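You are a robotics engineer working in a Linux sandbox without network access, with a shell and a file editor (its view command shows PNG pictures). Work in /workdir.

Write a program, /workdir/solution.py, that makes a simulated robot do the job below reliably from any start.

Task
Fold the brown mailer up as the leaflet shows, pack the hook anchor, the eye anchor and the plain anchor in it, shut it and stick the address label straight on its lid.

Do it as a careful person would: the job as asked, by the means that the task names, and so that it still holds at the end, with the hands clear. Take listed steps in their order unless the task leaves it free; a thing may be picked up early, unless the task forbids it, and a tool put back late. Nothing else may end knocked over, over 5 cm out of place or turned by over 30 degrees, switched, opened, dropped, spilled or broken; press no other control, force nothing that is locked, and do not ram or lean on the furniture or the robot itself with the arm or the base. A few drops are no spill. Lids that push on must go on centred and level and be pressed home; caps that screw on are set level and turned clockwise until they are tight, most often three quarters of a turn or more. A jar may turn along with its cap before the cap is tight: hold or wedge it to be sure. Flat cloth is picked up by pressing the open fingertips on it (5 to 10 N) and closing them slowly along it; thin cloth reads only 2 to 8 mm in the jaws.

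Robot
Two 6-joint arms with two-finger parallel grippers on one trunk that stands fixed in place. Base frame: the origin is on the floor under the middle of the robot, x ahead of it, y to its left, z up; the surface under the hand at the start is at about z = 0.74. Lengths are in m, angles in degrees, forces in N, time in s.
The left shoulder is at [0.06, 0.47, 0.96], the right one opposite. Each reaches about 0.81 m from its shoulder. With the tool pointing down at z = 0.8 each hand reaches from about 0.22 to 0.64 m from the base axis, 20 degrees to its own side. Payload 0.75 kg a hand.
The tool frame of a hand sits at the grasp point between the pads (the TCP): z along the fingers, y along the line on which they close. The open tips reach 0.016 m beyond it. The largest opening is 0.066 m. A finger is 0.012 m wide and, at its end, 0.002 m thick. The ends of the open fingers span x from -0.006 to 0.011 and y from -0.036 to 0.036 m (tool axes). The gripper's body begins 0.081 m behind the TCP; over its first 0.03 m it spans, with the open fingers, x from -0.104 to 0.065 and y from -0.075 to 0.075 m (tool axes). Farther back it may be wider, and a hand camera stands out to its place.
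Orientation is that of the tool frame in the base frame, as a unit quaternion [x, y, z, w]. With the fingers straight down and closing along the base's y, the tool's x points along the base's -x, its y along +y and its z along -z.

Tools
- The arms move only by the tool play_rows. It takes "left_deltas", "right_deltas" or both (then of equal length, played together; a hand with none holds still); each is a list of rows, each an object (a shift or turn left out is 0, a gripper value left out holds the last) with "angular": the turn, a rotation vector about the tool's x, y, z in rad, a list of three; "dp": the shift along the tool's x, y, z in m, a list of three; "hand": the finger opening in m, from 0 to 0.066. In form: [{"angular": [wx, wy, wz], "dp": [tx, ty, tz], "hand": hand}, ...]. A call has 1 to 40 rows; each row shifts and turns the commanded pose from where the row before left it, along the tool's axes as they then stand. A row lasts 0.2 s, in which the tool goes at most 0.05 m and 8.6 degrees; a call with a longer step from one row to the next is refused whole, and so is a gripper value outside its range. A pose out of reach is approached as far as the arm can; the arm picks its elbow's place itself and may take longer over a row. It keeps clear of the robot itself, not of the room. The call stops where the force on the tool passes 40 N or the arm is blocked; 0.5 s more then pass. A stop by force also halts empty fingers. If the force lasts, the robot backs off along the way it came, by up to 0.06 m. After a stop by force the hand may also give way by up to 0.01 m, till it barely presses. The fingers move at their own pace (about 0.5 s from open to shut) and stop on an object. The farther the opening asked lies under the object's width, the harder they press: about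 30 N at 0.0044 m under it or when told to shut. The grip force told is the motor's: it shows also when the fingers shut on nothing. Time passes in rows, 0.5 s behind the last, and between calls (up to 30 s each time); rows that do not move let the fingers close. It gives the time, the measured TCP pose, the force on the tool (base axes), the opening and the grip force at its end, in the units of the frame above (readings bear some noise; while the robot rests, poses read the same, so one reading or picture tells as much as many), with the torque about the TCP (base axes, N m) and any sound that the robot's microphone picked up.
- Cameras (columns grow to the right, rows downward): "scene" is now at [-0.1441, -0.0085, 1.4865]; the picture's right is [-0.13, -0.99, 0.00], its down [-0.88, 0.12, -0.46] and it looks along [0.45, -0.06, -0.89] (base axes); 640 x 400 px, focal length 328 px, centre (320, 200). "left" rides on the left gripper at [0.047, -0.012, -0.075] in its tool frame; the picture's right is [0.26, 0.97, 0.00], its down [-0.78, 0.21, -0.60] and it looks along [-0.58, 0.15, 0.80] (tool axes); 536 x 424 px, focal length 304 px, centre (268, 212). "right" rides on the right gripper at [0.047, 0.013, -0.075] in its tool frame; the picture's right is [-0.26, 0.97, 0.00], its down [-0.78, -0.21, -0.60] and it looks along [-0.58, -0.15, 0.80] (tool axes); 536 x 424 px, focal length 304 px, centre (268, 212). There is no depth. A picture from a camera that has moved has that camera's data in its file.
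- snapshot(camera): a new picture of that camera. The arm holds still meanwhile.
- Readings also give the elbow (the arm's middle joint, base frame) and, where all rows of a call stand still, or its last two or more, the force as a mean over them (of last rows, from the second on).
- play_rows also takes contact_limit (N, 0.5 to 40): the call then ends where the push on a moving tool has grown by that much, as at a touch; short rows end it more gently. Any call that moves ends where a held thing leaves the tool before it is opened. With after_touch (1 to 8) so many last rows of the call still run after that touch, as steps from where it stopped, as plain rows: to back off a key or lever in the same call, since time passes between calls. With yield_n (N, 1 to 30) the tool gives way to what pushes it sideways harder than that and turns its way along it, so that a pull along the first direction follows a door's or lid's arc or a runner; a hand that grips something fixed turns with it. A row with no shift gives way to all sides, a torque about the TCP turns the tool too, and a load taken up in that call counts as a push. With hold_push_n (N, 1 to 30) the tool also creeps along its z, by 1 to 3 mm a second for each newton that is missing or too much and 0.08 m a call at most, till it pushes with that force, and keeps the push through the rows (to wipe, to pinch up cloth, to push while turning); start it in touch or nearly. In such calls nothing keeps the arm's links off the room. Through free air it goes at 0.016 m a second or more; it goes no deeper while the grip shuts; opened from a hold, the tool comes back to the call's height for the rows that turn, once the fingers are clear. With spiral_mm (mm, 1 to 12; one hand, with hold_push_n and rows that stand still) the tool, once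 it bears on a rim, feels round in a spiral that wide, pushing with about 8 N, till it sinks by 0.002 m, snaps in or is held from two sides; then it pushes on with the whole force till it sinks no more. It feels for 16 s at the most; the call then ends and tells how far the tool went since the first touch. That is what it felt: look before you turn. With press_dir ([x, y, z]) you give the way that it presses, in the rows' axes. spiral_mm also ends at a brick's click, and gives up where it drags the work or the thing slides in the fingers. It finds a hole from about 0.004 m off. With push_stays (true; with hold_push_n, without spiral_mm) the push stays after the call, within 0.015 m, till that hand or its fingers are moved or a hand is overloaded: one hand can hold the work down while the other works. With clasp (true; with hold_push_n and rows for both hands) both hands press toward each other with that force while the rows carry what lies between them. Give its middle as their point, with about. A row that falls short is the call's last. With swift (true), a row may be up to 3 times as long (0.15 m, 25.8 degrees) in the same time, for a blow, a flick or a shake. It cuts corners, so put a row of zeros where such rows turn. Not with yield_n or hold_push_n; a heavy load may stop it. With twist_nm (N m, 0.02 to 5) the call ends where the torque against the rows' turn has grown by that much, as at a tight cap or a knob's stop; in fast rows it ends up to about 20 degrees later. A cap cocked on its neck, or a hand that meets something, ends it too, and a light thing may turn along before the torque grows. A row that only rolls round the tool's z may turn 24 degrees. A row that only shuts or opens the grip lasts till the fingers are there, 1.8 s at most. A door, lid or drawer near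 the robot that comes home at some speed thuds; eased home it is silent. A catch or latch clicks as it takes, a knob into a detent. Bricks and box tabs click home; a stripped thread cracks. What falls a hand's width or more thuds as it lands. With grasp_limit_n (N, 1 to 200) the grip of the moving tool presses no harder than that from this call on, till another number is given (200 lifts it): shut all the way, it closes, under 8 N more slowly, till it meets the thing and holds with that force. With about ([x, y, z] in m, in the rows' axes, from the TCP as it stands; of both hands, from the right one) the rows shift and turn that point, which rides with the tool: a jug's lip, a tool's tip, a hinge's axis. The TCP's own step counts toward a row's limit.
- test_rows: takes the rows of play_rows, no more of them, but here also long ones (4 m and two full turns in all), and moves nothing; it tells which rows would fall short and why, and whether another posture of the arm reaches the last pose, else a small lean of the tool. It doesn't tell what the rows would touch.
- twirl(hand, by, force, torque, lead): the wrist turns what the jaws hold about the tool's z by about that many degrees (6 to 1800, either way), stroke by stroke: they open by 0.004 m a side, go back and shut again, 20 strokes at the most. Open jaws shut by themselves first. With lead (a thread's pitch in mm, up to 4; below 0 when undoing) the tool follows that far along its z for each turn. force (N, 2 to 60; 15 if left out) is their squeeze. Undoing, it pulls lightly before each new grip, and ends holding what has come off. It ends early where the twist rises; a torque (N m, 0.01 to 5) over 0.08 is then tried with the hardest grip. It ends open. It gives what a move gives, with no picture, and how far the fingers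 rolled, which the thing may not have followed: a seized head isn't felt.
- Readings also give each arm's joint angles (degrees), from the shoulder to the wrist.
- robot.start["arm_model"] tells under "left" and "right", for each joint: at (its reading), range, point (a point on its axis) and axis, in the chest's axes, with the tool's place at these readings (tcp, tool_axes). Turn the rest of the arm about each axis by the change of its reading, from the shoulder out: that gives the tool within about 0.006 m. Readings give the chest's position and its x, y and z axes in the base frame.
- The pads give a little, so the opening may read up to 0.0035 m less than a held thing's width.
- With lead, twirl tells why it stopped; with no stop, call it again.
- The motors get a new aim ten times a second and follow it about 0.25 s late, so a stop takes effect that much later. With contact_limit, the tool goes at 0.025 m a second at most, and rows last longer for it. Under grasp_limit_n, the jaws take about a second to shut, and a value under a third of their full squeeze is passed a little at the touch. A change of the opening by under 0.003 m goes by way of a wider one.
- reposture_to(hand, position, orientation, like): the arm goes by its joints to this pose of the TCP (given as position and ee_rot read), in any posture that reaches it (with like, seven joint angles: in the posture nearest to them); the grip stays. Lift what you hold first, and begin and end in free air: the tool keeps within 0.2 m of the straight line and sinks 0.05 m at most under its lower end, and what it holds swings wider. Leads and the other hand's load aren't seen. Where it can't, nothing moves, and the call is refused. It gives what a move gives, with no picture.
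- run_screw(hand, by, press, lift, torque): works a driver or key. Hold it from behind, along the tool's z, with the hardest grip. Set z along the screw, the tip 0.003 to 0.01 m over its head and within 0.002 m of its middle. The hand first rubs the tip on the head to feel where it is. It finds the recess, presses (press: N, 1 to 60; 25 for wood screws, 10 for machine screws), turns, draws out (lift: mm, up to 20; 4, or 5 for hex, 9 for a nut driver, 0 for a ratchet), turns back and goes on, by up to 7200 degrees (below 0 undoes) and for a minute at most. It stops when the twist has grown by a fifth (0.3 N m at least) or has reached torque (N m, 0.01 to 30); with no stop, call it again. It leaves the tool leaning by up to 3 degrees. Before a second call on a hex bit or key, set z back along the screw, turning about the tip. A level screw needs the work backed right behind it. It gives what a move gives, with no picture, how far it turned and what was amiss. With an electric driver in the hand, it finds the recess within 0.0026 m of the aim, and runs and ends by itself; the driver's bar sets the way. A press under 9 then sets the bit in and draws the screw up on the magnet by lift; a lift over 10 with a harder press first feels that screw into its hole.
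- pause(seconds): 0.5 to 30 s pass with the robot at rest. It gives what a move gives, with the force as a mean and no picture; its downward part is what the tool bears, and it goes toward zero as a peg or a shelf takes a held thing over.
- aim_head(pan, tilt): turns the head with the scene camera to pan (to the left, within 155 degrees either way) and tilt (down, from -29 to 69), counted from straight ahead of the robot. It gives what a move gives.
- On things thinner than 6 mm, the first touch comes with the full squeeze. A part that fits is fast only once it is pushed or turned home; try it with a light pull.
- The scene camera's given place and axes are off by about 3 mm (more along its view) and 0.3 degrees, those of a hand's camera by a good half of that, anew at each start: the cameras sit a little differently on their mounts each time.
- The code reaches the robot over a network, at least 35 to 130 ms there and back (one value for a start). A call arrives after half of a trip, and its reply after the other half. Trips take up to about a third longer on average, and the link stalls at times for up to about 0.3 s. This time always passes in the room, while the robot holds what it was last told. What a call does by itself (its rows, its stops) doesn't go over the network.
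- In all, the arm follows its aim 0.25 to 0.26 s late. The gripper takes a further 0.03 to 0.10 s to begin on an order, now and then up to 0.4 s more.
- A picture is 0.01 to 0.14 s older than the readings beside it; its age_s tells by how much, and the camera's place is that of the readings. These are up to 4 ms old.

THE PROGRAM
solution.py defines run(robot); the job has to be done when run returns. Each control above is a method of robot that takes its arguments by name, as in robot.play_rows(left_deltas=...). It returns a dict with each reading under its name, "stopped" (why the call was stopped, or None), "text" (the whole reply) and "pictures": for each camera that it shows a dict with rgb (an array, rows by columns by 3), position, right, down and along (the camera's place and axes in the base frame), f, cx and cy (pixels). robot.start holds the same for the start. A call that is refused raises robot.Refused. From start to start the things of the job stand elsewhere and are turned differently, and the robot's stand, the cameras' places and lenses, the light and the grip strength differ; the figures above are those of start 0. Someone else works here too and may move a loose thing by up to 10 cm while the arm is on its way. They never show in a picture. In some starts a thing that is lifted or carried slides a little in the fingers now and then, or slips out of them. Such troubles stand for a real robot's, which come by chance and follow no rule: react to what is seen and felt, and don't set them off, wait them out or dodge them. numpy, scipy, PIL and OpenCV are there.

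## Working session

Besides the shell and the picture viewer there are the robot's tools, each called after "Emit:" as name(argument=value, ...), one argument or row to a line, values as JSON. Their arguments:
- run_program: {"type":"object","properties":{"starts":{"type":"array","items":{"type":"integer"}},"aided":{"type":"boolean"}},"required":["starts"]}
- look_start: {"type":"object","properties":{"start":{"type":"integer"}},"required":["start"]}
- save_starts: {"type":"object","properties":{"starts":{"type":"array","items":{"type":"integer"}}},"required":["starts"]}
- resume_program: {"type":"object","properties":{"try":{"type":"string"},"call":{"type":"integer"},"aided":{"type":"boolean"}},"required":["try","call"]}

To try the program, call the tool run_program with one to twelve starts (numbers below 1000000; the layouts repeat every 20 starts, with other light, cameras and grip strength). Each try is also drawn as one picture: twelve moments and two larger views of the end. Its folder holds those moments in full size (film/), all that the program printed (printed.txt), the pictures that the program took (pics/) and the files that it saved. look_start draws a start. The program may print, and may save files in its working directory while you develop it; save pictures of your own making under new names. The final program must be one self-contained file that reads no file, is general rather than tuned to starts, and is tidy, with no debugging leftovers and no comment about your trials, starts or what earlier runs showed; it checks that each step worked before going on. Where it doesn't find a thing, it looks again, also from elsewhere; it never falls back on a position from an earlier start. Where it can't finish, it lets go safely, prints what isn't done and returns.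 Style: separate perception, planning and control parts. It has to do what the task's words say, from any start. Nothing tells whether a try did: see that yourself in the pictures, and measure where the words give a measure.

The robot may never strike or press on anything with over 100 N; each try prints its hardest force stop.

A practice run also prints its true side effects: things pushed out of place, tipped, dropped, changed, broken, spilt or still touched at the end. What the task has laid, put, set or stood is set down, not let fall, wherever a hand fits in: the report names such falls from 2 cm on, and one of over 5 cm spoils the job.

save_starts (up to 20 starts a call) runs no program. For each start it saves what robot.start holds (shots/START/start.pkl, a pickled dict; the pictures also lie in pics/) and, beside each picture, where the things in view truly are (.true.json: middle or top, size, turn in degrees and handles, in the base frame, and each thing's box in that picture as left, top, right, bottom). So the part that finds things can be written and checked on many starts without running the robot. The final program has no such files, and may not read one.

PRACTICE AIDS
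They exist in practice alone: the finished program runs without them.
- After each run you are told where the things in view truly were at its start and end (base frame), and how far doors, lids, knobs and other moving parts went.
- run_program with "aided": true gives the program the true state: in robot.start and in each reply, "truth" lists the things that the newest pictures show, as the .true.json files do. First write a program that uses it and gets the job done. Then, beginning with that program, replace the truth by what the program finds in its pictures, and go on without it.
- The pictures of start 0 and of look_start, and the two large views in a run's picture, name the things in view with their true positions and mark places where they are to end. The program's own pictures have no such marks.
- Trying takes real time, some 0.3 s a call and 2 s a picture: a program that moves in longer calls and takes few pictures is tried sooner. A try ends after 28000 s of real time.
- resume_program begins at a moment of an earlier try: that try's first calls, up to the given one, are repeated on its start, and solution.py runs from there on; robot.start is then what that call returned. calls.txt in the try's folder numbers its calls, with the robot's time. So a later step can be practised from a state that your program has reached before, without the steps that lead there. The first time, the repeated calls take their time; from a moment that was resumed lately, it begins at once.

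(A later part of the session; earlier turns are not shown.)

```bash
cd /workdir; cat src/e_job.py
```

```text
CAMERAS = {**HAND, SCENE: 'scene'}
GAZES = ((0, 58), (20, 52), (-20, 52), (0, 45))     # the head's pan and tilt


class Eyes:
    """Takes the pictures, and keeps up to date what is known of the things and the arms."""

    def __init__(self, arms):
        self.arms, self.belief = arms, Belief()
        self.tray = self.feeder = self.gaze = None
        self.has_mailer = False
        self.gauged = set()

    def picture(self, side):
        """A new view, and the reading from which its camera's true pose follows."""
        reply = self.arms.robot.snapshot(camera=CAMERAS[side])
        view = View(reply['pictures'][CAMERAS[side]])
        if side != SCENE and side not in self.gauged:
            self.belief.mount[side] = measure_mount(view, side)
            self.gauged.add(side)
        if side != SCENE:
            view.cover_fingers(self.belief.mount[side], self.arms.arm[side].width)
        return view, view.pose if side == SCENE else self.arms.arm[side].q

    def view(self, side):
        """A new view with its camera's true pose."""
        view, reading = self.picture(side)
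        view.pose = self.belief.camera(side, reading)
        return view

    def look(self, side):
        """Finds the mailer about where it is believed to be."""
        view, reading = self.picture(side)
        if not self.belief.see(view, side, reading):
            self.belief.doubt(10, 4)
            if not self.belief.see(view, side, reading):
                raise Failed('the mailer does not look as expected')
        for hand, arm in self.arms.arm.items():
            arm.calibrate(self.belief.offsets(hand))
        self.arms.frame = self.belief.place

    def gazes(self):
        """Turns the head to one gaze after the other."""
        for gaze in GAZES:
            if gaze != self.gaze:
                self.arms.take(self.arms.robot.aim_head(pan=gaze[0], tilt=gaze[1]))
                self.gaze = gaze
            yield gaze

    def survey(self):
        """Finds the mailer, the tray and the feeder anew with the scene camera."""
        mailer, tray, feeder = False, None, None
        for _ in self.gazes():
            view, reading = self.picture(SCENE)
            if self.has_mailer:
                mailer = mailer or self.belief.search(view, self.belief.place, 130, 40)
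            else:
                mailer = mailer or self.belief.search(view, on_table(370, -20), 180, 180)
            view.pose = self.belief.camera(SCENE, reading)
            tray, feeder = tray or find_tray(view), feeder or find_feeder(view)
            self.tray, self.feeder = tray or self.tray, feeder or self.feeder
            if mailer and self.tray and self.feeder:
                self.has_mailer, self.arms.frame = True, self.belief.place
                return
        raise Failed('the mailer, the tray or the label is not to be seen')

    def obstacles(self):
        return [self.tray, Block(self.tray.pose, self.tray.half - 25, 36),
                Block(self.feeder @ planar(31, 0), vec(71, 60), FEEDER_TOP + 2)]

    def anchor(self, anchor):
        """Finds an anchor with the scene camera: in the tray, or else on the table."""
        mailer = Block(self.belief.place, vec(62, 104), 60)
        for _ in self.gazes():
            view = self.view(SCENE)
            for around, reach, shun in ((self.tray.pose @ planar(0, 0, 0, 16), 100, [mailer]),
                                        (on_table(400, -200, 0, 9), 200, [mailer, self.tray])):
                score, pose = find_anchor(view, anchor, around, reach, shun)
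                if score > 0.2:
                    return pose
        raise Failed(f'the {anchor.name} anchor is not to be seen')


def require(condition, complaint):
    if not condition:
        raise Failed(complaint)


class Hands:
    """Plays plans, with a look at the mailer before the fingers come close."""

    def __init__(self, arms, eyes):
        self.arms, self.eyes = arms, eyes
        self.keeping = set()        # hands that hold something which they must not drop

    def play(self, part, *plans, **options):
        """Plays one part of the plans together."""
        options.setdefault('learn', part in ('hover', 'near'))
        if part == 'work':
            self.eyes.belief.doubt(3, 1.2)
        require(self.arms.play({plan.side: getattr(plan, part) for plan in plans}, **options),
                'a hand was stopped on its way')

    def swing_points(self, side):
        """Places in free air beside the mailer, where a wrist may turn over."""
        x, y, _ = self.eyes.belief.place.p
        return [self.arms.frame.inv(vec(x + dx, y + side * dy, TABLE + height))
                for height in (180, 230) for dy in (240, 300, 190) for dx in (-10, -60, -110, 40)]

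    def prepare(self, plan):
        """Brings an arm into a posture from which it can go straight to a plan's start."""
        arms, side, first = self.arms, plan.side, stations(plan)[0][0]
        if arms.can_go(side, first, wrist=plan.wrist):
            return
        points = self.swing_points(side)
        entry = next((arms.frame @ Pose(p, first.R) for p in points if reachable(
            side, plan.wrist, [arms.frame @ Pose(p, first.R), arms.frame @ first], JOINT_MARGIN - 3)), None)
        require(entry, f'the {HAND[side]} arm cannot reach its work')
        now = arms.goal(side)
        if np.linalg.norm(now.p - points[0]) > 30 and side * (now.p - points[0]) @ V < 30:
            out = next((p for p in points if arms.can_go(side, Pose(p, now.R))), None)
            require(out is not None and arms.move(side, Way(out)), f'the {HAND[side]} arm is stuck')
        arms.turn_over(side, postures(side, entry)[plan.wrist])

    def hover(self, *plans, **options):
        for plan in plans:
            self.prepare(plan)
        self.play('hover', *plans, **options)

    def look(self, *plans):
        for plan in plans:
            self.eyes.look(plan.side)

    def approach(self, *plans):
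        self.hover(*plans)
        self.look(*plans)
        self.play('near', *plans)

    def work(self, *plans):
        self.approach(*plans)
        self.play('work', *plans)

    def angle(self, name):
        """A crease's angle; where it is not known, it is looked at from elsewhere."""
        belief, side = self.eyes.belief, RIGHT if isinstance(name, str) else name[-1]
        for plan in plan_inspections(side):
            if belief.doubts[name] >= SURE and within_reach(plan, belief.place):
                self.arms.frame = belief.place
                self.hover(plan)
                self.look(plan)
        require(belief.doubts[name] < SURE, 'a panel of the mailer is not to be seen')
        return belief.angles[name]

    def holds(self, side, least, most=OPEN):
        return least < self.arms.arm[side].width < most

    def let_go(self):
        """Takes both hands off whatever they press or pinch, and backs them out of the work."""
        self.arms.frame = WORLD
        for side, arm in self.arms.arm.items():
            pose = arm.pose
            if pose.p[2] < TABLE + 240 and side not in self.keeping:
                gap = min(max(arm.width, arm.gap) + 12, OPEN)
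                self.arms.move(side, Way(gap=gap, force=0 * Z), Way(), grasp_limit_n=200)
                ways = [Pose(backed(pose, back) + up * Z, pose.R) for back, up in ((40, 5), (40, 70))]
                for way in ways:
                    if self.arms.can_go(side, way):
                        self.arms.move(side, Way(way.p, speed=15))

    def park(self):
        self.arms.frame = WORLD
        free = [side for side in HAND if side not in self.keeping]
        self.hover(*map(plan_park, free), learn=False)
        for side, arm in self.arms.arm.items():
            if arm.unsure and side in free:
                self.arms.reposture(side, arm.q_goal + arm.offsets)


# ======================================================================================
# The job
# ======================================================================================

class Job:
    """The steps of the job. Each goes by what it finds, so that it can be begun anew."""

    TRIES = 4

    def __init__(self, robot):
        self.arms = Arms(robot)
        self.eyes = Eyes(self.arms)
        self.hands = Hands(self.arms, self.eyes)
        self.belief = self.eyes.belief
        self.rolled = []            # the sides that are locked
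        self.picked = set()         # the anchors that have been lifted
        self.packed = []            # where anchors lie in the mailer, in its frame

    def steps(self):
        return [('gauge the arms', self.gauge),
                *[(f'raise the {WALLS[end]} wall', partial(self.raise_wall, end)) for end in WALLS],
                *[(f'{what} on the {HAND[side]}', partial(step, side)) for side in (RIGHT, LEFT)
                  for what, step in (('fold the ears in', self.fold_ears), ('roll the side', self.roll_side))],
                ('seat the sides', self.seat_sides),
                *[(f'pack the {anchor.name} anchor', partial(self.pack, anchor)) for anchor in ANCHORS],
                ('bend the wings', self.bend_wings), ('bend the flap', self.bend_flap),
                ('square the wings', self.square_wings), ('shut the lid', self.shut_lid),
                ('stick the label on', self.stick_label), ('smooth the label', self.smooth_label)]

    def attempt(self, name, step):
        """Does a step, beginning anew where it goes wrong; tells whether it is done."""
        for _ in range(self.TRIES):
            try:
                self.hands.park()
                self.eyes.survey()
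                step()
                return True
            except (Failed, self.arms.robot.Refused) as trouble:
                print(f'Trying to {name}: {trouble}.')
                self.hands.let_go()
        return False

    def angle(self, name):
        return self.hands.angle(name)

    def expect(self, *creases):
        for crease in creases:
            self.belief.expect(*crease)

    def unsettle(self, *names):
        """These creases are about to be worked on; where they end is open till then."""
        self.expect(*[(name, self.belief.angles[name], UNKNOWN) for name in names])

    def gauge(self):
        for plans in zip(*map(plan_views, HAND)):
            x, y, _ = np.clip(self.belief.place.p, (300, -40, 0), (380, 10, 0))
            self.arms.frame = on_table(x, y)
            self.hands.hover(*plans)
            self.hands.look(*plans)

    def bring(self, wish, plans):
        """Slides the mailer to where there is room and reach for the plans."""
        for stroke in range(8):
            here, angles, obstacles = self.belief.place, self.belief.angles, self.eyes.obstacles()
            site = choose_site(here, wish, angles, plans, obstacles, 4 + 2 * stroke)
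            if site is None:
                return
            route = choose_route(here, site, angles, obstacles)
            if self.angle('front') < 8:
                presses, route = choose_presses(route, obstacles)
            else:
                presses = {side: Pose(vec(-12, side * 135, CARD), astride(side, 0)) for side in HAND}
            require(len(route) > 1, 'the mailer is out of reach')
            self.slide(route[1:], presses)
        raise Failed('the mailer does not come to its place')

    def slide(self, route, presses):
        def plans():
            place = self.belief.place
            path = [planar(*(place.inv @ pose).p[:2], pose.yaw - place.yaw) for pose in route]
            if self.rolled:
                return [plan_carry(self.rolled[0], path)]
            return [plan_drag(side, press, path) for side, press in presses.items()]

        self.hands.hover(*plans())
        self.hands.look(*plans())
        moves = plans()
        for part in ('near', 'work', 'leave'):
            self.hands.play(part, *moves)
        self.belief.put(route[-1], 8, 4)
        self.hands.park()
        self.eyes.survey()

    def nip(self, plan, crease):
        """Bends a flat edge up far enough for a finger to get under it."""
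        for _ in range(3):
            if self.angle(crease) > 7:
                return
            self.hands.approach(plan)
            self.unsettle(crease)
            self.hands.play('work', plan, grasp_limit_n=6)
            held = self.hands.holds(plan.side, 53)
            self.hands.play('leave', plan, grasp_limit_n=200)
            self.expect((crease, 12 if held else 2, 6))
            self.hands.look(plan)
        require(self.angle(crease) > 7, 'the edge did not come up')

    def raise_wall(self, end):
        hands, wall, ear = self.hands, WALLS[end], ('ear', end, RIGHT)
        start = self.angle(wall)
        if start > 75:
            return
        holds = {FRONT: [plan_hold(LEFT, 25, 30, 35, V)],
                 BACK: [plan_hold(LEFT, 5, 20, 20, V), plan_hold(LEFT, -20, 204, 10, V)]}[end]
        if start < 30:
            grasp, swing = plan_ear_scoop(end), plan_wall(end)
            later = [plan_ear_nip(BACK), plan_ear_scoop(BACK), plan_wall(BACK)] if end == FRONT else []
            self.bring(on_table(340, 15, 5), [*holds, plan_ear_nip(end), grasp, swing, *later])
            if start < 8:
                self.nip(plan_ear_nip(end), ear)
        else:
            grasp, swing, holds = plan_ear_pinch(end, start, self.angle(ear)), plan_wall(end, start), holds[-1:]
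            self.bring(on_table(340, 15, 5), [*holds, grasp, swing])
        hands.hover(grasp._replace(hover=grasp.hover[:1]))
        hands.work(holds[0])
        hands.approach(grasp)
        self.unsettle(wall, ear)
        hands.play('work', grasp)
        require(hands.holds(RIGHT, 0.9), 'the ear is not in the fingers')
        hands.play('near', swing, learn=False)
        for hold, next_hold in zip(holds, holds[1:]):
            hands.play('leave', hold)
            for part in ('hover', 'near', 'work'):
                hands.play(part, next_hold)
        hands.play('work', swing)
        self.arms.wait({FRONT: 6, BACK: 20}[end])
        hands.play('leave', swing)
        self.expect((wall, 85, 8), (ear, 0, 8), (('ear', end, LEFT), {FRONT: -13, BACK: -1}[end], 4))
        hands.play('leave', holds[-1])
        hands.look(swing)
        require(self.angle(wall) > 75, 'the wall does not stand')

    def fold_ears(self, side):
        hands, hold, nip = self.hands, plan_side_hold(side), plan_side_nip(side)
        sweeps = {end: plan_ear(end, side) for end in (BACK, FRONT) if self.angle(('ear', end, side)) < 72}
        if not sweeps:
            return
        wish = {RIGHT: on_table(345, 40, 5), LEFT: on_table(355, -90, -5)}[side]
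        later = [plan_side_scoop(side), plan_side_roll(side)] if not self.rolled else []
        self.bring(wish, [hold, nip, *sweeps.values(), *later])
        self.nip(nip, ('inner', side))
        hands.work(hold)
        for end, sweep_in in sweeps.items():
            ear = ('ear', end, side)
            hands.approach(sweep_in)
            self.unsettle(ear)
            hands.play('work', sweep_in)
            self.arms.wait(12)
            hands.play('leave', sweep_in)
            self.expect((ear, 88, 10))
            hands.look(sweep_in)
            require(self.angle(ear) > 72, 'an ear sprang back')
        hands.play('leave', hold)

    def roll_side(self, side):
        hands, hold = self.hands, plan_side_hold(side)
        outer, top, inner = [(name, side) for name in ('outer', 'top', 'inner')]
        scoop, roll = plan_side_scoop(side), plan_side_roll(side)
        if self.angle(outer) < 84:
            wish = {RIGHT: on_table(345, 40, 5), LEFT: on_table(350, -95, -5)}[side]
            self.bring(wish, [hold, scoop, roll])
            hands.work(hold)
            if self.angle(outer) < 22:
                hands.approach(scoop)
                self.unsettle(outer)
                hands.play('work', scoop)
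                hands.play('leave', scoop)
                self.expect((outer, 39, 10), (inner, 15, 6))
            hands.approach(roll)
            require(self.belief.angles[outer] > 22, 'the side did not come up')
            self.unsettle(outer, top, inner)
            hands.play('work', roll)
            hands.play('leave', roll)
            self.expect((outer, 90, 5), (top, 80, 4), (inner, 100, 4),
                        *[(('ear', end, side), 90, 0) for end in WALLS])
            hands.look(roll)
            require(self.angle(outer) > 84, 'the side did not lock')
            hands.play('leave', hold)
        self.expect((outer, 90, 0), (top, 82, 0), (inner, 98, 0), *[(('ear', end, side), 90, 0) for end in WALLS])
        self.rolled.append(side)

    def lid_tilt(self):
        return self.angle('back') + self.angle('lid') - 90

    def come_to_packing_place(self):
        plans = [*[plan(side, -6) for side in HAND for plan in (plan_wing_bend, plan_wing_squeeze)],
                 *map(plan_seat, HAND), plan_flap(-6), plan_shut(-6), plan_put(ANCHORS[0], -U, LEFT)]
        self.bring(on_table(390, -25), plans)

    def seat_sides(self):
        self.come_to_packing_place()
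        plans = [plan_seat(side) for side in HAND]
        self.hands.work(*plans)
        self.hands.play('leave', *plans)
        for side in HAND:
            self.expect((('outer', side), 90, 0), (('top', side), 86, 0), (('inner', side), 94, 0))

    def pack(self, anchor):
        hands = self.hands
        self.come_to_packing_place()
        if anchor in self.picked and self.lies_inside(anchor):
            return
        pick, put = self.pick(anchor)
        source, self.arms.frame = self.arms.frame, self.belief.place
        try:
            hands.play('hover', put, carrying=True)
            hands.look(put)
            for part in ('near', 'work'):
                hands.play(part, put, carrying=True)
            require(hands.holds(RIGHT, 8, 22), 'the anchor has slipped')
        except Failed:
            if hands.holds(RIGHT, 8, 22):
                self.put_back(pick, put, source)
            raise
        self.packed.append(Block(planar(put.work[0].p[0], 0), vec(12, 100), 30))
        hands.play('leave', put)

    def pick(self, anchor):
        """Lifts an anchor; gives the plans for picking it and for laying it in."""
        arms, eyes, hands = self.arms, self.eyes, self.hands

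        def packing(pose):
            height = pose.p[2] - TABLE
            arms.frame = pose @ planar(0, 0, 0, -height)
            plans = choose_packing(anchor, arms.frame, height, self.belief.place, self.belief.angles)
            require(plans, 'the anchor is out of reach')
            return plans

        pose = eyes.anchor(anchor)
        hands.hover(packing(pose)[0])
        score, pose = find_anchor(eyes.view(RIGHT), anchor, pose, 45)
        require(score > 0.4, 'the anchor is not where it was')
        pick, put = packing(pose)
        hands.hover(pick)
        hands.play('near', pick)
        hands.play('work', pick)
        require(hands.holds(RIGHT, 8, 22), 'the anchor is not in the fingers')
        self.picked.add(anchor)
        hands.play('leave', pick, carrying=True)
        return pick, put

    def put_back(self, pick, put, source):
        here = self.arms.at(RIGHT)
        self.arms.move(RIGHT, Way(backed(here, max(95 - here.p[2], 0)), speed=10), *put.leave[-2:])
        self.arms.frame = source
        for part in ('hover', 'near', 'work', 'leave'):
            self.hands.play(part, plan_put_back(pick))

    def lies_inside(self, anchor):
        """Looks whether an anchor lies in the mailer."""
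        peek = plan_peek()
        self.hands.hover(peek)
        self.hands.look(peek)
        place = self.belief.place
        others = [Block(place @ other.pose, *other[1:]) for other in self.packed]
        score, pose = find_anchor(self.eyes.view(RIGHT), anchor, place @ planar(0, 0, 0, 11), 70, others)
        self.hands.play('leave', peek)
        return score > 0.35 and (np.abs(place.inv(pose.p)[:2]) < (WALL_U, WING_V)).all()

    def bend_wings(self):
        self.come_to_packing_place()
        self.work_wings(plan_wing_bend, 40, 58)

    def square_wings(self):
        self.work_wings(plan_wing_squeeze, 88, 99)

    def work_wings(self, planner, least, expected):
        """Works on those wings, both at once, that are not yet bent as far as `least`."""
        hands, wings = self.hands, [('wing', side) for side in HAND]
        sides = [side for side in HAND if self.angle(('wing', side)) < least]
        if not sides:
            return
        plans = [planner(side, self.lid_tilt()) for side in sides]
        hands.hover(*plans)
        hands.look(*plans)
        plans = [planner(side, self.lid_tilt()) for side in sides]
        hands.play('near', *plans)
        self.unsettle(*[('wing', side) for side in sides])
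        hands.play('work', *plans)
        hands.play('leave', *plans)
        self.expect(*[(('wing', side), expected, 10) for side in sides], ('lid', self.angle('lid'), 3))
        hands.look(*plans)
        require(min(map(self.angle, wings)) > least, 'a wing sprang back')

    def bend_flap(self):
        if self.angle('flap') > 40:
            return
        self.hands.hover(plan_flap(self.lid_tilt()))
        self.eyes.look(RIGHT)
        plan = plan_flap(self.lid_tilt())
        self.hands.play('near', plan)
        self.unsettle('flap')
        self.hands.play('work', plan)
        self.hands.play('leave', plan)
        self.expect(('flap', 60, 10), ('lid', self.angle('lid'), 3))
        self.hands.look(plan)
        require(self.angle('flap') > 40, 'the flap sprang back')

    def shut_lid(self):
        if self.lid_tilt() < 84:
            self.hands.hover(plan_shut(self.lid_tilt()))
            self.eyes.look(RIGHT)
            plan = plan_shut(self.lid_tilt())
            self.hands.play('near', plan)
            self.unsettle('lid')
            self.hands.play('work', plan)
            self.arms.wait(10)
            self.hands.play('leave', plan)
            self.expect(('back', 90, 2), ('lid', 90, 5), ('flap', 90, 0), *[(('wing', side), 90, 0) for side in HAND])
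            self.hands.look(plan)
            require(self.lid_tilt() > 84, 'the lid sprang back')
        self.expect(('back', 90, 0), ('lid', 90, 0), ('front', 90, 0))

    def peel_label(self):
        arms, eyes, hands, peel = self.arms, self.eyes, self.hands, plan_peel()
        arms.frame = eyes.feeder
        hands.hover(peel)
        place = find_feeder(eyes.view(LEFT), eyes.feeder, 30, 18)
        require(place, 'the label is not where it was')
        arms.frame = place
        for part in ('near', 'work', 'leave'):
            hands.play(part, peel)

    def stick_label(self):
        arms, eyes, hands = self.arms, self.eyes, self.hands
        (show, watch), tack = plan_show(), plan_tack()
        if LEFT not in hands.keeping:
            self.peel_label()
            hands.keeping.add(LEFT)
        arms.frame = self.belief.place
        hands.hover(watch)
        hands.look(watch)
        hands.play('hover', show, carrying=True)
        hanging = Pose(arms.arm[LEFT].pose.p, arms.frame.R @ turn(V, LABEL_DIP)) @ planar(LABEL_AHEAD, 0)
        found = find_label(eyes.view(RIGHT), [hanging], 20, 24)
        hands.keeping.clear()
        require(found, 'the label is not in the fingers')
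        lay = plan_lay(hanging.inv @ found)
        for part in ('hover', 'near', 'work'):
            hands.play(part, lay, carrying=True)
        hands.hover(tack)
        hands.play('near', tack)
        hands.play('work', tack)
        hands.play('leave', lay)
        hands.play('leave', tack)

    def smooth_label(self):
        plan = plan_smooth()
        self.hands.work(plan)
        self.hands.play('leave', plan)


def run(robot):
    job = Job(robot)
    steps_left = job.steps()
    while steps_left and job.attempt(*steps_left[0]):
        steps_left.pop(0)
    if steps_left:
        print('Not done:', '; '.join(name for name, _ in steps_left))
    job.hands.park()
```

```bash
cd /workdir; cat src/c_plan.py
```

```text
# ======================================================================================
# Planning: the hands' manoeuvres
# ======================================================================================

# A way point of the fingertips' midpoint; what is left out stays as it was. Speed is in
# mm a row, and force is what the tips are to exert there.
Way = namedtuple('Way', 'p R gap speed force', defaults=(None,) * 5)

# A manoeuvre of one hand, with the sign of its wrist's bend: the ways to where it looks,
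# from there close to the work, of the work itself and away from it.
Plan = namedtuple('Plan', 'side wrist hover near work leave', defaults=((),) * 3)

OPEN = 66.0
LET_UP = Way(force=0 * Z)


def still(rows):
    return [Way()] * rows


def backed(pose, distance):
    """Where the fingertips are when drawn back along the fingers."""
    return pose.p - distance * pose.R[:, 2]


def outward(side, tilt, roll, azimuth=0):
    """A hand that leans out to its own side, or by the azimuth toward the robot."""
    away = cos(azimuth) * side * V - sin(azimuth) * U
    return turn(np.cross(Z, away), tilt) @ turn(Z, side * roll) @ tool(Z, side * U)


def astride(side, tilt, pitch=0):
    """A hand that closes across a side wall, with its housing away from the lid."""
    return turn(V, pitch) @ tool(lean(side * V, tilt), -V)


def plan_park(side):
    """Out of the scene camera's view, in the base frame."""
    return Plan(side, 1, [Way(vec(330, side * 420, 1000), tool(Z, V), OPEN)])


def plan_views(side):
    """Looks at the flat blank from three ways, by which the arm's joints are gauged."""
    views = (((-10, 130, 110), (0, 0.25, 1), V), ((10, 120, 70), (0.25, 0.7, 1), side * U),
             ((60, 140, 70), (0, 0.5, 1), V))
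    flip = vec(1, side, 1)
    return [Plan(side, 1, [Way(flip * p, tool(flip * back, closing), OPEN)]) for p, back, closing in views]


def plan_inspections(side):
    """Looks at one side of the mailer from several ways."""
    return [Plan(side, 1, [Way(vec(u, side * v, z), outward(side, tilt, 0), OPEN)])
            for u, v, z, tilt in ((0, 175, 140, 20), (20, 200, 220, 30), (-30, 210, 130, 5))]


def plan_hold(side, u, v, tilt, closing=-V):
    """Holds the card down with the shut fingertips."""
    R = tool(lean(side * V, tilt), closing)
    return Plan(side, 1, [Way(vec(u, v, 95), R, OPEN)], [Way(vec(u, v, 70), gap=0), Way(vec(u, v, 20))],
                [Way(vec(u, v, 5), speed=5), Way(force=-18 * Z)],
                [LET_UP, Way(vec(u, v, 70), speed=20), Way(vec(u, v, 95), gap=OPEN)])


def plan_side_hold(side):
    """The other hand holds the base down while a side is worked on."""
    return plan_hold(-side, -13, -side * 35, 20)


def plan_nip(side, u, edge, angle, closing, tilt):
    """Bends up a flat edge: one fingertip stands on the card, the other presses on its rim."""
    out, heel, start = side * V, vec(u, side * (edge - 61), CARD), -2.6

    def way(bend, span, height=0, **more):
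        R = turn(np.cross(out, Z), bend)
        return Way(heel + R @ out * span / 2 + height * Z, R @ tool(lean(-U, tilt), closing), **more)

    return Plan(
        side, 1, [way(start, OPEN, 70, gap=OPEN), way(start, OPEN, 18)], [way(start, OPEN, 8)],
        [way(start, OPEN, 1, speed=3), Way(force=-15 * Z), way(start, 61, gap=52), *still(3),
         *[way(bend, 60.5) for bend in steps(start, angle, 3)], *still(20)],
        [Way(gap=OPEN), Way(), LET_UP, way(angle, 70, 22, speed=8), way(angle / 2, 62, 75)])


def plan_ear_nip(end):
    return plan_nip(RIGHT, 80 * end, 148, 28, V, 10 if end == BACK else 0)


def plan_side_nip(side):
    return plan_nip(side, -6, INNER_END, 38, -V, 10)


# A wall's angle, its ear's, and the slant of the hand on the ear, while the wall is raised.
WALL_STATIONS = {
    FRONT: [(15, 45, 15), (30, 44, 25), (50, 32, 35), (70, 20, 45), (90, -4, 55), (110, -20, 55),
            (130, -28, 55), (156, -28, 55)],
    BACK: [(20, 42, 35), (35, 30, 35), (50, 18, 35), (70, 5, 35), (90, 0, 35), (110, -5, 35),
           (130, -15, 35), (140, -20, 35), (155, -28, 35)]}


def ear_grip(end, wall, ear, slant):
    place = folded(('ear', end, RIGHT), {WALLS[end]: wall, ('ear', end, RIGHT): ear})
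    return place @ Pose(vec(80 * end, -118, CARD / 2), tool(end * sin(slant) * U - cos(slant) * V, Z))


def plan_ear_scoop(end):
    """Slips a finger under a wall's bent-up right ear, lifts the ear and pinches it."""
    first, gap = WALL_STATIONS[end][0], 36
    R = ear_grip(end, first[0] + (5 if end == BACK else 0), 45, first[2]).R

    def way(angle, radius, height=0, **more):
        finger = turn(-U, angle) @ vec(0, -radius, height) + vec(80 * end, -EAR_V, CARD / 2)
        return Way(finger + R[:, 1] * gap / 2, R, **more)

    return Plan(
        RIGHT, -end, [way(0, 65, 90, gap=gap), way(0, 65, 14)], [way(0, 65, 5)],
        [way(0, 64, 2, speed=3), way(0, 48, 2, speed=3),
         *[way(angle, radius, -1.5, speed=6) for angle, radius in ((15, 45), (30, 38), (45, 24))],
         Way(ear_grip(end, 0, 48, 0).p, gap=4, speed=4), Way(*ear_grip(end, *first), 0, 4), *still(2)])


def plan_ear_pinch(end, wall, ear):
    """Pinches the right ear of a wall that is already part of the way up."""
    grip = ear_grip(end, wall, ear, np.interp(wall, (45, 70), (70, 45)))
    return Plan(RIGHT, -end, [Way(backed(grip, 60) + 30 * Z, grip.R, OPEN), Way(backed(grip, 55))],
                [Way(backed(grip, 35), gap=36)], [Way(grip.p, speed=8), Way(gap=0), *still(2)])


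def plan_wall(end, start=15):
    """Swings a wall by its pinched ear so far over that it springs back to upright."""
    slant = WALL_STATIONS[end][-1][2]
    ways = [Way(*ear_grip(end, *station), speed=4) for station in WALL_STATIONS[end]
            if station[0] > min(start + 10, 80)]
    back = [Way(*ear_grip(end, wall, ear, slant), speed=6) for wall, ear in ((130, -20), (110, -10), (90, 0))]
    return Plan(RIGHT, -end, [ways[0]._replace(gap=0)], ways[:2], ways[2:],
                [Way(gap=14), Way(), *back, Way(gap=30), Way(), Way(backed(back[-1], 50), speed=10)])


def plan_ear(end, side):
    """Sweeps an ear into the box with the shut fingers, far enough for it to stay across."""
    angles = (-15, 30, 60, 90, 125, 150)
    table = {FRONT: ((5, 0, -5, -10, -10, -10), (40, 40, 40, 38, 35, 35), (24, 13, 6, 5, 6, 6)),
             BACK: ((0, 0, 10, 10, 20, 25), (45, 45, 45, 45, 50, 50), (22, 11, 7, 5, 3, 4))}[end]

    def way(angle, speed):
        azimuth, tilt, behind = (np.interp(angle, angles, row) for row in table)
        swung = turn(Z, side * end * angle) @ vec(end * behind, side * 44, 16)
        return Way(vec(end * WALL_U, side * EAR_V, 0) + swung, outward(side, tilt, -60, azimuth),
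                   speed=speed)

    start, out = way(-18, 9), side * V
    back = [way(angle, 15) for angle in (125, 100, 75, 60)]
    return Plan(
        side, -1, [Way(start.p + 30 * out + 80 * Z, start.R, OPEN), Way(start.p + 30 * out + 25 * Z)],
        [Way(start.p + 12 * out + 8 * Z, gap=0), Way(start.p)],
        [way(angle, 9) for angle in (0, 15, 30, 45, 60, 75, 90, 108, 125, 138, 150)],
        back + [Way(back[-1].p + 35 * out + 40 * Z), Way(vec(0, side * 190, 90))])


GRIP_U = -8             # where along a side wall it is handled


def finger_way(side, v, z, R, gap, speed=None, inner=False):
    """The way that puts the outer, or the inner, fingertip at a place across a side."""
    return Way(vec(GRIP_U, side * v, z) + (-1 if inner else 1) * side * R[:, 1] * gap / 2, R, gap, speed)


def plan_side_scoop(side):
    """Slips a finger under a side's bent-up end and stands the whole side up."""
    R = astride(side, 33)

    def way(angle, radius, speed):
        return finger_way(side, SIDE_V + radius * cos(angle) + 1.5 * sin(angle),
                          1.5 + radius * sin(angle) - 1.5 * cos(angle), R, OPEN, speed)

    return Plan(
        side, -1, [finger_way(side, 230, z, R, OPEN) for z in (70, 25)],
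        [finger_way(side, 228, 4, R, OPEN, 10)],
        [finger_way(side, 208, 4, R, OPEN, 4), way(8, 108, 6), way(15, 108, 6),
         *[way(angle, 106, 10) for angle in (25, 35, 45, 55, 65, 75, 83, 90)], *still(20)],
        [way(75, 106, 15), way(60, 106, 15), way(45, 106, 15), way(42, 135, 15)])


def plan_side_roll(side):
    """Rolls a side over the ears and down inside, and pinches its tabs home."""
    def way(v, z, tilt, gap, speed=6):
        R = outward(side, tilt, np.interp(v, (110, 205), (-90, -72)))
        return finger_way(side, v, z, R, gap, speed, inner=True)

    path = ((83, 98, 25, 52), (68, 88, 25, 52), (58, 76, 25, 54), (50, 62, 25, 57), (51, 45, 21, 54),
            (55, 28, 16, 50), (62, 19, 12, 43), (76, 22, 8, 28), (89, 30, 5, 12))
    return Plan(
        side, 1, [way(190, 140, 15, OPEN, 20), way(200, 110, 20, OPEN, 20)],
        [way(215, 100, 22, 52, 20), way(205, 60, 22, 52, 20)],
        [*[way(101 + 120 * cos(a), 120 * sin(a) - 18, 25, 52, 10) for a in (42, 55, 65, 78, 90)],
         *[way(*station) for station in path],
         Way(vec(GRIP_U, side * 95, 30), astride(side, 5), 0), *still(2), Way(force=-8 * Z),
         Way(R=astride(side, 0)), Way(R=astride(side, -7)), Way()],
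        [Way(gap=14, force=0 * Z), Way(R=astride(side, 0), gap=26),
         Way(vec(GRIP_U, side * 95, 90), speed=15)])


def plan_seat(side):
    """Presses a rolled side wall down on its top."""
    return Plan(side, 1, [Way(vec(GRIP_U, side * 95, 90), astride(side, 8), OPEN)],
                [Way(vec(GRIP_U, side * 92, 70), astride(side, 5), 3), Way()],
                [Way(vec(GRIP_U, side * 91, 61), speed=4), Way(force=-26 * Z), Way()],
                [LET_UP, Way(vec(GRIP_U, side * 95, 110))])


def plan_carry(side, path):
    """Pinches a rolled side wall and slides the mailer through poses in its own frame."""
    grip = Pose(vec(GRIP_U, side * 95, 34), astride(side, 0))
    return Plan(side, 1, [Way(grip.p + 56 * Z, grip.R, OPEN)],
                [Way(grip.p + 36 * Z, gap=26), Way(grip.p, speed=15)],
                [Way(gap=0), *still(2), *[Way(*pose @ grip, speed=12) for pose in path], Way()],
                [Way(gap=26), Way(), Way(path[-1](grip.p + 56 * Z), speed=15)])


def plan_drag(side, press, path):
    """Presses on the card at a pose and slides the mailer through poses in its own frame."""
    points = [pose(press.p) for pose in [WORLD, *path]]
    ways = [Way(b, speed=8, force=-7 * Z + 3.5 * at_most(b - a, 1)) for a, b in zip(points, points[1:])]
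    return Plan(side, 1, [Way(press.p + 90 * Z, press.R, OPEN)],
                [Way(press.p + 60 * Z, gap=0), Way(press.p + 12 * Z)],
                [Way(press.p, speed=4), Way(force=-7 * Z), *ways, Way(), Way(force=-7 * Z)],
                [LET_UP, Way(points[-1] + 90 * Z, speed=20)])


def plan_pick(R, height):
    """Grips an anchor, in its own frame, whose axis lies at this height."""
    grip, back = vec(0, 0, max(height - 6, 3.5)), -R[:, 2]
    return Plan(RIGHT, 1, [Way(vec(25, 0, 100) + 30 * R[:, 0], R, OPEN)],
                [Way(grip + 35 * back, gap=36), Way(grip + 14 * back, speed=10)],
                [Way(grip, speed=4), Way(gap=0), *still(2)],
                [Way(grip + 20 * Z, speed=8), Way(grip + 80 * Z)])


# Where each anchor's middle is laid (toward the lid, and toward its head), and how far the
# hand leans from the lid for it.
BERTHS = {'hook': (29, 8, 26), 'eye': (-12, 8, 2), 'plain': (8, -25, 15)}


def plan_put(anchor, closing, head):
    """Lays an anchor in the box, with its head toward the side `head`."""
    u, v, tilt = BERTHS[anchor.name]
    R, p = tool(lean(-U, tilt), closing), vec(u, head * (v + GRIP - anchor.length / 2), 7)
    back = -R[:, 2]
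    return Plan(RIGHT, 1, [Way(vec(-25, -260, 90), R), Way(vec(-25, -170, 90)), Way(p + 85 * back),
                           Way(p + 30 * back, speed=15)],
                [Way(p + 10 * back, speed=8)], [Way(p, speed=3), Way()],
                [Way(gap=24), Way(), Way(p + 40 * back, speed=10), Way(p + 95 * back),
                 Way(vec(-25, -170, 100)), Way(vec(-25, -260, 110))])


def plan_put_back(pick):
    """Sets an anchor down again where it was picked."""
    grip, R = pick.work[0].p, pick.hover[0].R
    return Plan(RIGHT, 1, [Way(grip + 80 * Z, R)], [Way(grip + 20 * Z)], [Way(grip, speed=4), Way()],
                [Way(gap=36), Way(), Way(grip - 60 * R[:, 2], speed=10)])


def plan_peek():
    """Looks down into the open mailer."""
    return Plan(RIGHT, 1, [Way(vec(-25, -170, 150), tool(lean(-U, 10), -V), OPEN), Way(vec(-10, -12, 150))],
                leave=[Way(vec(-25, -200, 150))])


def lid_angles(tilt, wings=0, flap=0):
    """Crease angles with the lid tilted from upright toward shut."""
    back = np.interp(tilt, (-30, -6, 5), (60, 84, 90))
    return {'back': back, 'lid': tilt + 90 - back, 'flap': flap,
            ('wing', LEFT): wings, ('wing', RIGHT): wings}


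def plan_wing_bend(side, tilt):
    """Pinches a wing of the lid and bends it in; the two hands take turns at going far."""
    def grip(angle):
        return folded(('wing', side), lid_angles(tilt, angle)) @ Pose(
            vec(LID_U + 72, side * (WING_V + 28), CARD / 2), tool(cos(25) * U + sin(25) * side * V, -side * Z))

    angles = {LEFT: (20, 45, 50, 50, 50, 50, 85, 116, 116, 85, 58),
              RIGHT: (20, 50, 85, 116, 116, 85, 58, 58, 58, 58, 58)}[side]
    start = grip(0)
    return Plan(side, 1, [Way(backed(start, 60) + 20 * side * V, start.R, OPEN)],
                [Way(backed(start, 40), gap=40), Way(start.p, speed=15)],
                [Way(gap=0), *still(2), Way(force=-6 * Z), *[Way(*grip(a), speed=5) for a in angles]],
                [Way(gap=30, force=0 * Z), Way(), Way(backed(grip(58), 50), speed=15),
                 Way(vec(20, side * 200, 220), outward(side, 30, 0))])


def plan_flap(tilt):
    """Pinches the tuck flap and bends it, but no more than leaves it the spring that holds
    the lid shut."""
    def grip(angle):
        return folded('flap', lid_angles(tilt, 0, angle)) @ Pose(
            vec(FLAP_U + 24, -40, CARD / 2), tool(cos(25) * U - sin(25) * V, Z))

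    start = grip(0)
    return Plan(RIGHT, 1, [Way(vec(40, -130, 240), start.R, OPEN), Way(backed(start, 42))],
                [Way(start.p, gap=40, speed=15)],
                [Way(gap=0), *still(2), Way(force=-7 * Z),
                 *[Way(*grip(a), speed=5) for a in steps(0, 108, 15)], *still(20)],
                [*[Way(*grip(a), speed=8) for a in (90, 75, 58)], Way(gap=30, force=0 * Z), Way(),
                 Way(backed(grip(58), 45), speed=15), Way(backed(grip(58), 45) - 150 * V)])


def plan_wing_squeeze(side, tilt):
    """Squeezes a bent wing flat against the lid, so that it springs back to just past square."""
    def way(angle):
        places = fold(lid_angles(tilt, angle))
        point = places['lid'].inv(places['wing', side](vec(LID_U + 56, side * (WING_V + 34), -1)))
        gap = point[2] + np.interp(angle, (110, 150), (13, 2))
        hand = Pose(point - gap / 2 * Z, tool(cos(62) * U + sin(62) * side * V, -side * Z))
        return Way(*places['lid'] @ hand, gap, 5)

    start = way(55)
    return Plan(side, 1, [Way(vec(40, side * 180, 200), outward(side, 40, 0), OPEN),
                          Way(backed(start, 45), start.R)],
                [Way(backed(start, 15), gap=start.gap, speed=10)],
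                [*map(way, (55, 65, 80, 95, 110, 130, 150, 165)), Way(gap=4), *still(15)],
                [*map(way, (150, 130, 110, 90)), Way(backed(way(90), 40), speed=15),
                 Way(vec(20, side * 210, 200), outward(side, 30, 0))])


def plan_shut(tilt):
    """Swings the lid down with one finger behind it and one bending the flap in, then
    presses it home."""
    def hand(pitch):
        return turn(V, -pitch) @ tool(lean(-V, 18), -U)

    def cage(lid, flap, pitch, gap):
        point = folded('flap', lid_angles(lid, 0, flap))(vec(FLAP_U + 30, -10, 0))
        return Way(point - hand(pitch)[:, 1] * (gap / 2 + 1), hand(pitch), gap, 5)

    def press(lid, pitch, gap):
        point = folded('lid', lid_angles(lid))(vec(FLAP_U - 32, -10, 0))
        return Way(point + hand(pitch)[:, 1] * (gap / 2 + 1), hand(pitch), gap, 4)

    swing = ((tilt, 60, -4, 48), (5, 72, -4, 48), (15, 86, -4, 46), (25, 99, -4, 42), (35, 106, 0, 36),
             (50, 108, 10, 37), (60, 108, 18, 38), (66, 107, 22, 38), (71, 104, 24, 39))
    swing = [swing[0], *[station for station in swing[1:] if station[0] > tilt + 3]]
    start, end = cage(*swing[0]), press(90, 0, 60)
    return Plan(RIGHT, 1, [Way(vec(50, -150, 225), hand(0), 48)],
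                [start._replace(p=backed(start, 20), speed=25)],
                [*[cage(*station) for station in swing], press(72, 5, 45), press(76, 0, 60),
                 press(82, 0, 60), end, Way(force=-10 * Z), Way()],
                [LET_UP, Way(end.p + 15 * Z, speed=4), Way(end.p + 50 * Z), Way(vec(-20, -190, 150))])


LID_TOP = 59.5
LABEL_SPOT = planar(0, -20)
LABEL_DIP, LABEL_AHEAD = 37, 27     # how a peeled label hangs, and its middle from the fingertips
SHOWN = vec(-14, -20, 125)          # where the fingertips hold it to be looked at


def dipping(angle):
    """A hand that points along x and down, and closes from above and below."""
    return tool(sin(angle) * Z - cos(angle) * U, -Z)


def plan_peel():
    """Pinches the label's free end, in the label's frame, and peels it up off the feeder."""
    return Plan(LEFT, -1, [Way(vec(-44, 0, 90), dipping(33), OPEN), Way(vec(-48, 0, 30))],
                [Way(vec(-43, 0, 16), gap=30, speed=10), Way(vec(-42, 0, 0), speed=8)],
                [Way(vec(-28, 0, 0), speed=5), Way(gap=0), *still(2)],
                [Way(vec(x, 0, z), speed=5) for x, z in ((-30, 12), (-36, 28), (-46, 48), (-60, 70))])


def plan_show():
    """The left hand holds the label over the lid, and the right hand's camera looks at it."""
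    return (Plan(LEFT, -1, [Way(SHOWN + vec(0, 170, 15), dipping(32)), Way(SHOWN)]),
            Plan(RIGHT, 1, [Way(vec(35, -55, 175), outward(RIGHT, 12, 0), OPEN)]))


def plan_lay(held):
    """Lays the label on the lid far end first; `held` is how it lies off in the fingers."""
    site = LABEL_SPOT @ held.inv
    R = site.R @ dipping(32)
    path = [site(vec(u, 0, z)) for u, z in ((-14, 110), (-14, 99), (-20, 88), (-24, 77), (-26, 67))]
    end = path[-1] - 4 * R[:, 1]
    return Plan(LEFT, -1, [Way(path[0] + 12 * Z, R)], [Way(path[0], speed=6)],
                [Way(p, speed=3) for p in path[1:]],
                [Way(end, gap=8), Way(), Way(end - 15 * site.R[:, 0], speed=3),
                 Way(end - 28 * site.R[:, 0] + 8 * Z, speed=3), Way(vec(-45, 60, 140)), Way(vec(-30, 200, 160))])


def dab(u, force):
    return [LET_UP, Way(LABEL_SPOT(vec(u, 0, LID_TOP + 6)), speed=10),
            Way(LABEL_SPOT(vec(u, 0, LID_TOP)), speed=4), Way(force=-force * Z), Way()]


def lifted(u):
    return [LET_UP, Way(LABEL_SPOT(vec(u, 0, LID_TOP + 7)), speed=7)]


def plan_tack():
    """Presses the laid part of the label on, and holds it while the other hand lets go."""
    R = outward(RIGHT, 38, 0, -15)
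    return Plan(RIGHT, 1, [Way(LABEL_SPOT(vec(35, -50, 120)), R, 0)],
                [Way(LABEL_SPOT(vec(25, 0, 75)), speed=15)],
                dab(25, 8) + lifted(25) + dab(2, 10), lifted(2) + [Way(LABEL_SPOT(vec(10, -20, 100)))])


def plan_smooth():
    """Presses the label on all over, from its far end."""
    work = []
    for gap in (10, 38):
        for u in steps(44, -35, 10):
            work += [Way(gap=gap), *dab(u, 11), *lifted(u)]
    return Plan(RIGHT, 1, [Way(LABEL_SPOT(vec(35, 0, 100)), astride(RIGHT, 0), 10)],
                [Way(LABEL_SPOT(vec(35, 0, 70)), speed=15)], work, [Way(vec(-20, -190, 150))])


# ======================================================================================
# Planning: where on the table the mailer is worked on
# ======================================================================================

MOUNTING_PLATE = Block(on_table(0, 0), vec(180, 700), 90)       # the robot's own
JOINT_MARGIN = vec(3, 4, 18, 7, 6, 7)


def stations(plan):
    """The fingertips' poses and gaps along a plan."""
    last, poses, gaps = Way(gap=0), [], []
    for way in (*plan.hover, *plan.near, *plan.work, *plan.leave):
        last = Way(*(old if new is None else new for old, new in zip(last, way)))
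        if way.p is not None or way.R is not None:
            poses.append(Pose(last.p, last.R))
            gaps.append(last.gap)
    return poses, gaps


def reachable(side, wrist, poses, margin=JOINT_MARGIN):
    q = postures(side, poses[0]).get(wrist)
    return allowed(q, margin) and follow(side, q, poses, margin) is not None


def within_reach(plan, frame):
    return reachable(plan.side, plan.wrist, [frame @ pose for pose in stations(plan)[0]])


def swept(plans):
    """Points that the hands pass through."""
    return np.vstack([pose(hand_points(gap)) for plan in plans for pose, gap in zip(*stations(plan))])


def card_points(angles):
    places = fold(angles)
    return np.vstack([places[name](np.linspace(a, b, 2 + int(np.linalg.norm(b - a) / 15)))
                      for name in NAMES for a, b, _ in MARKS[name]])


def clearance(points, obstacles):
    return min(obstacle.distance(points).min() for obstacle in obstacles)


def choose_site(here, wish, angles, plans, obstacles, tolerance):
    """A place near the wished one with room and reach for the plans; None if here will do."""
    card, hands = card_points(angles), swept(plans)
    hands = hands[(hands[:, 2] < 105) & (np.linalg.norm(hands[:, :2], axis=1) > 110)]
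    hands = np.vstack([np.unique(np.round(hands / 3) * 3, axis=0), 0 * Z])

    def detour(site):
        return np.sum(np.r_[(site.p - wish.p)[:2] / (30, 45), wrap(site.yaw - wish.yaw) / 10] ** 2)

    def crowding(site):
        room = min(clearance(site(card), obstacles),
                   clearance(site(hands), [*obstacles, MOUNTING_PLATE]))
        return (max(16 - room, 0) / 4) ** 2

    def fits(site):
        return all(within_reach(plan, site) for plan in plans)

    best, least = None, crowding(here) + detour(here) / 2 - tolerance if fits(here) else 30
    sites = [on_table(wish.p[0] + x, wish.p[1] + y, wish.yaw + yaw) for x in range(-48, 49, 12)
             for y in range(-72, 73, 12) for yaw in range(-20, 21, 5)]
    for site in sorted(sites, key=detour):
        if detour(site) >= least:
            break
        cost = detour(site) + crowding(site)
        if cost < least and fits(site):
            best, least = site, cost
    return best


def choose_route(start, goal, angles, obstacles):
    """Poses by which the mailer slides to the goal: straight, or by a place to turn at."""
    card = card_points(angles)
    middle = planar(*(card.min(0) + card.max(0))[:2] * 0.3)

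    def route(*via):
        poses = [pose @ middle for pose in (start, *via, goal)]
        return [pose @ middle.inv for pose in in_steps(poses, 25, 6)]

    def room(poses):
        return min(clearance(pose(card), obstacles) for pose in poses)

    enough = min(room([start, goal]) - 2, 8)
    if room(route()) >= enough:
        return route()
    pivots = [goal.p + vec(x, y, 0) for x in range(-30, 61, 30) for y in range(-90, 61, 30)]
    routes = [route(Pose(p, start.R), Pose(p, goal.R)) for p in pivots]
    return max(routes, key=lambda poses: min(room(poses), enough) - 0.1 * len(poses))


def choose_presses(route, obstacles):
    """Where the hands press the flat blank to drag it, and how much of a route they can go."""
    spots = [vec(u, side * v, CARD) for side in HAND for u, v in (
        (0, 135), (0, 190), (-82, 120), (82, 120), (-85, 40), (85, 40), (170, 40), (175, 110))]
    upright, hand = tool(Z, V), hand_points(0)

    def fine(side, p):
        return (275 < p[0] < 520 and clearance(Pose(p, upright)(hand), obstacles) > 0
                and allowed(postures(side, Pose(p, upright)).get(1), JOINT_MARGIN))

    tracks = [np.array([pose(spot) for pose in route]) for spot in spots]
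    fines = {side: np.array([[fine(side, p) for p in track] for track in tracks]) for side in HAND}
    options = []
    for a, b in product(range(len(spots)), repeat=2):
        good = fines[LEFT][a] & fines[RIGHT][b] & ((tracks[a] - tracks[b])[:, 1] > 185)
        count, span = np.cumprod(good).sum(), np.linalg.norm(spots[a] - spots[b])
        if span > 230:
            options.append((count, -abs(span - 280), a, b))
    count, _, a, b = max(options)
    R = route[0].R.T @ upright
    return {LEFT: Pose(spots[a], R), RIGHT: Pose(spots[b], R)}, route[:count]


def choose_packing(anchor, place, height, mailer, angles):
    """The plans to pick an anchor from its place and to lay it in the mailer, or None."""
    card = mailer(card_points(angles))
    card = card[card[:, 2] > TABLE + 30]
    inward = np.sign(place.R[:, 1] @ (shoulder(RIGHT) - place.p)) * V
    options = []
    for tilt, closing, turned in product((0, 12, 24), (V, -V), (-U, U)):
        R = tool(lean(inward, tilt), closing)
        pick = plan_pick(R, height)
        put = plan_put(anchor, turned, np.sign(V @ tool(Z, turned) @ R.T @ U))
        hand, entry = place(swept([pick])), mailer @ stations(put)[0][0]
        room = min(cdist(hand, card).min(), MOUNTING_PLATE.distance(hand).min() + 15)
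        spin = np.degrees(np.linalg.norm(rotvec((place.R @ R).T @ entry.R)))
        poses = [place @ pose for pose in stations(pick)[0]] + [mailer @ pose for pose in stations(put)[0]]
        if reachable(RIGHT, 1, poses):
            options.append((max(35 - room, 0) + tilt / 3 + spin / 30, len(options), (pick, put)))
    return min(options)[2] if options else None
```

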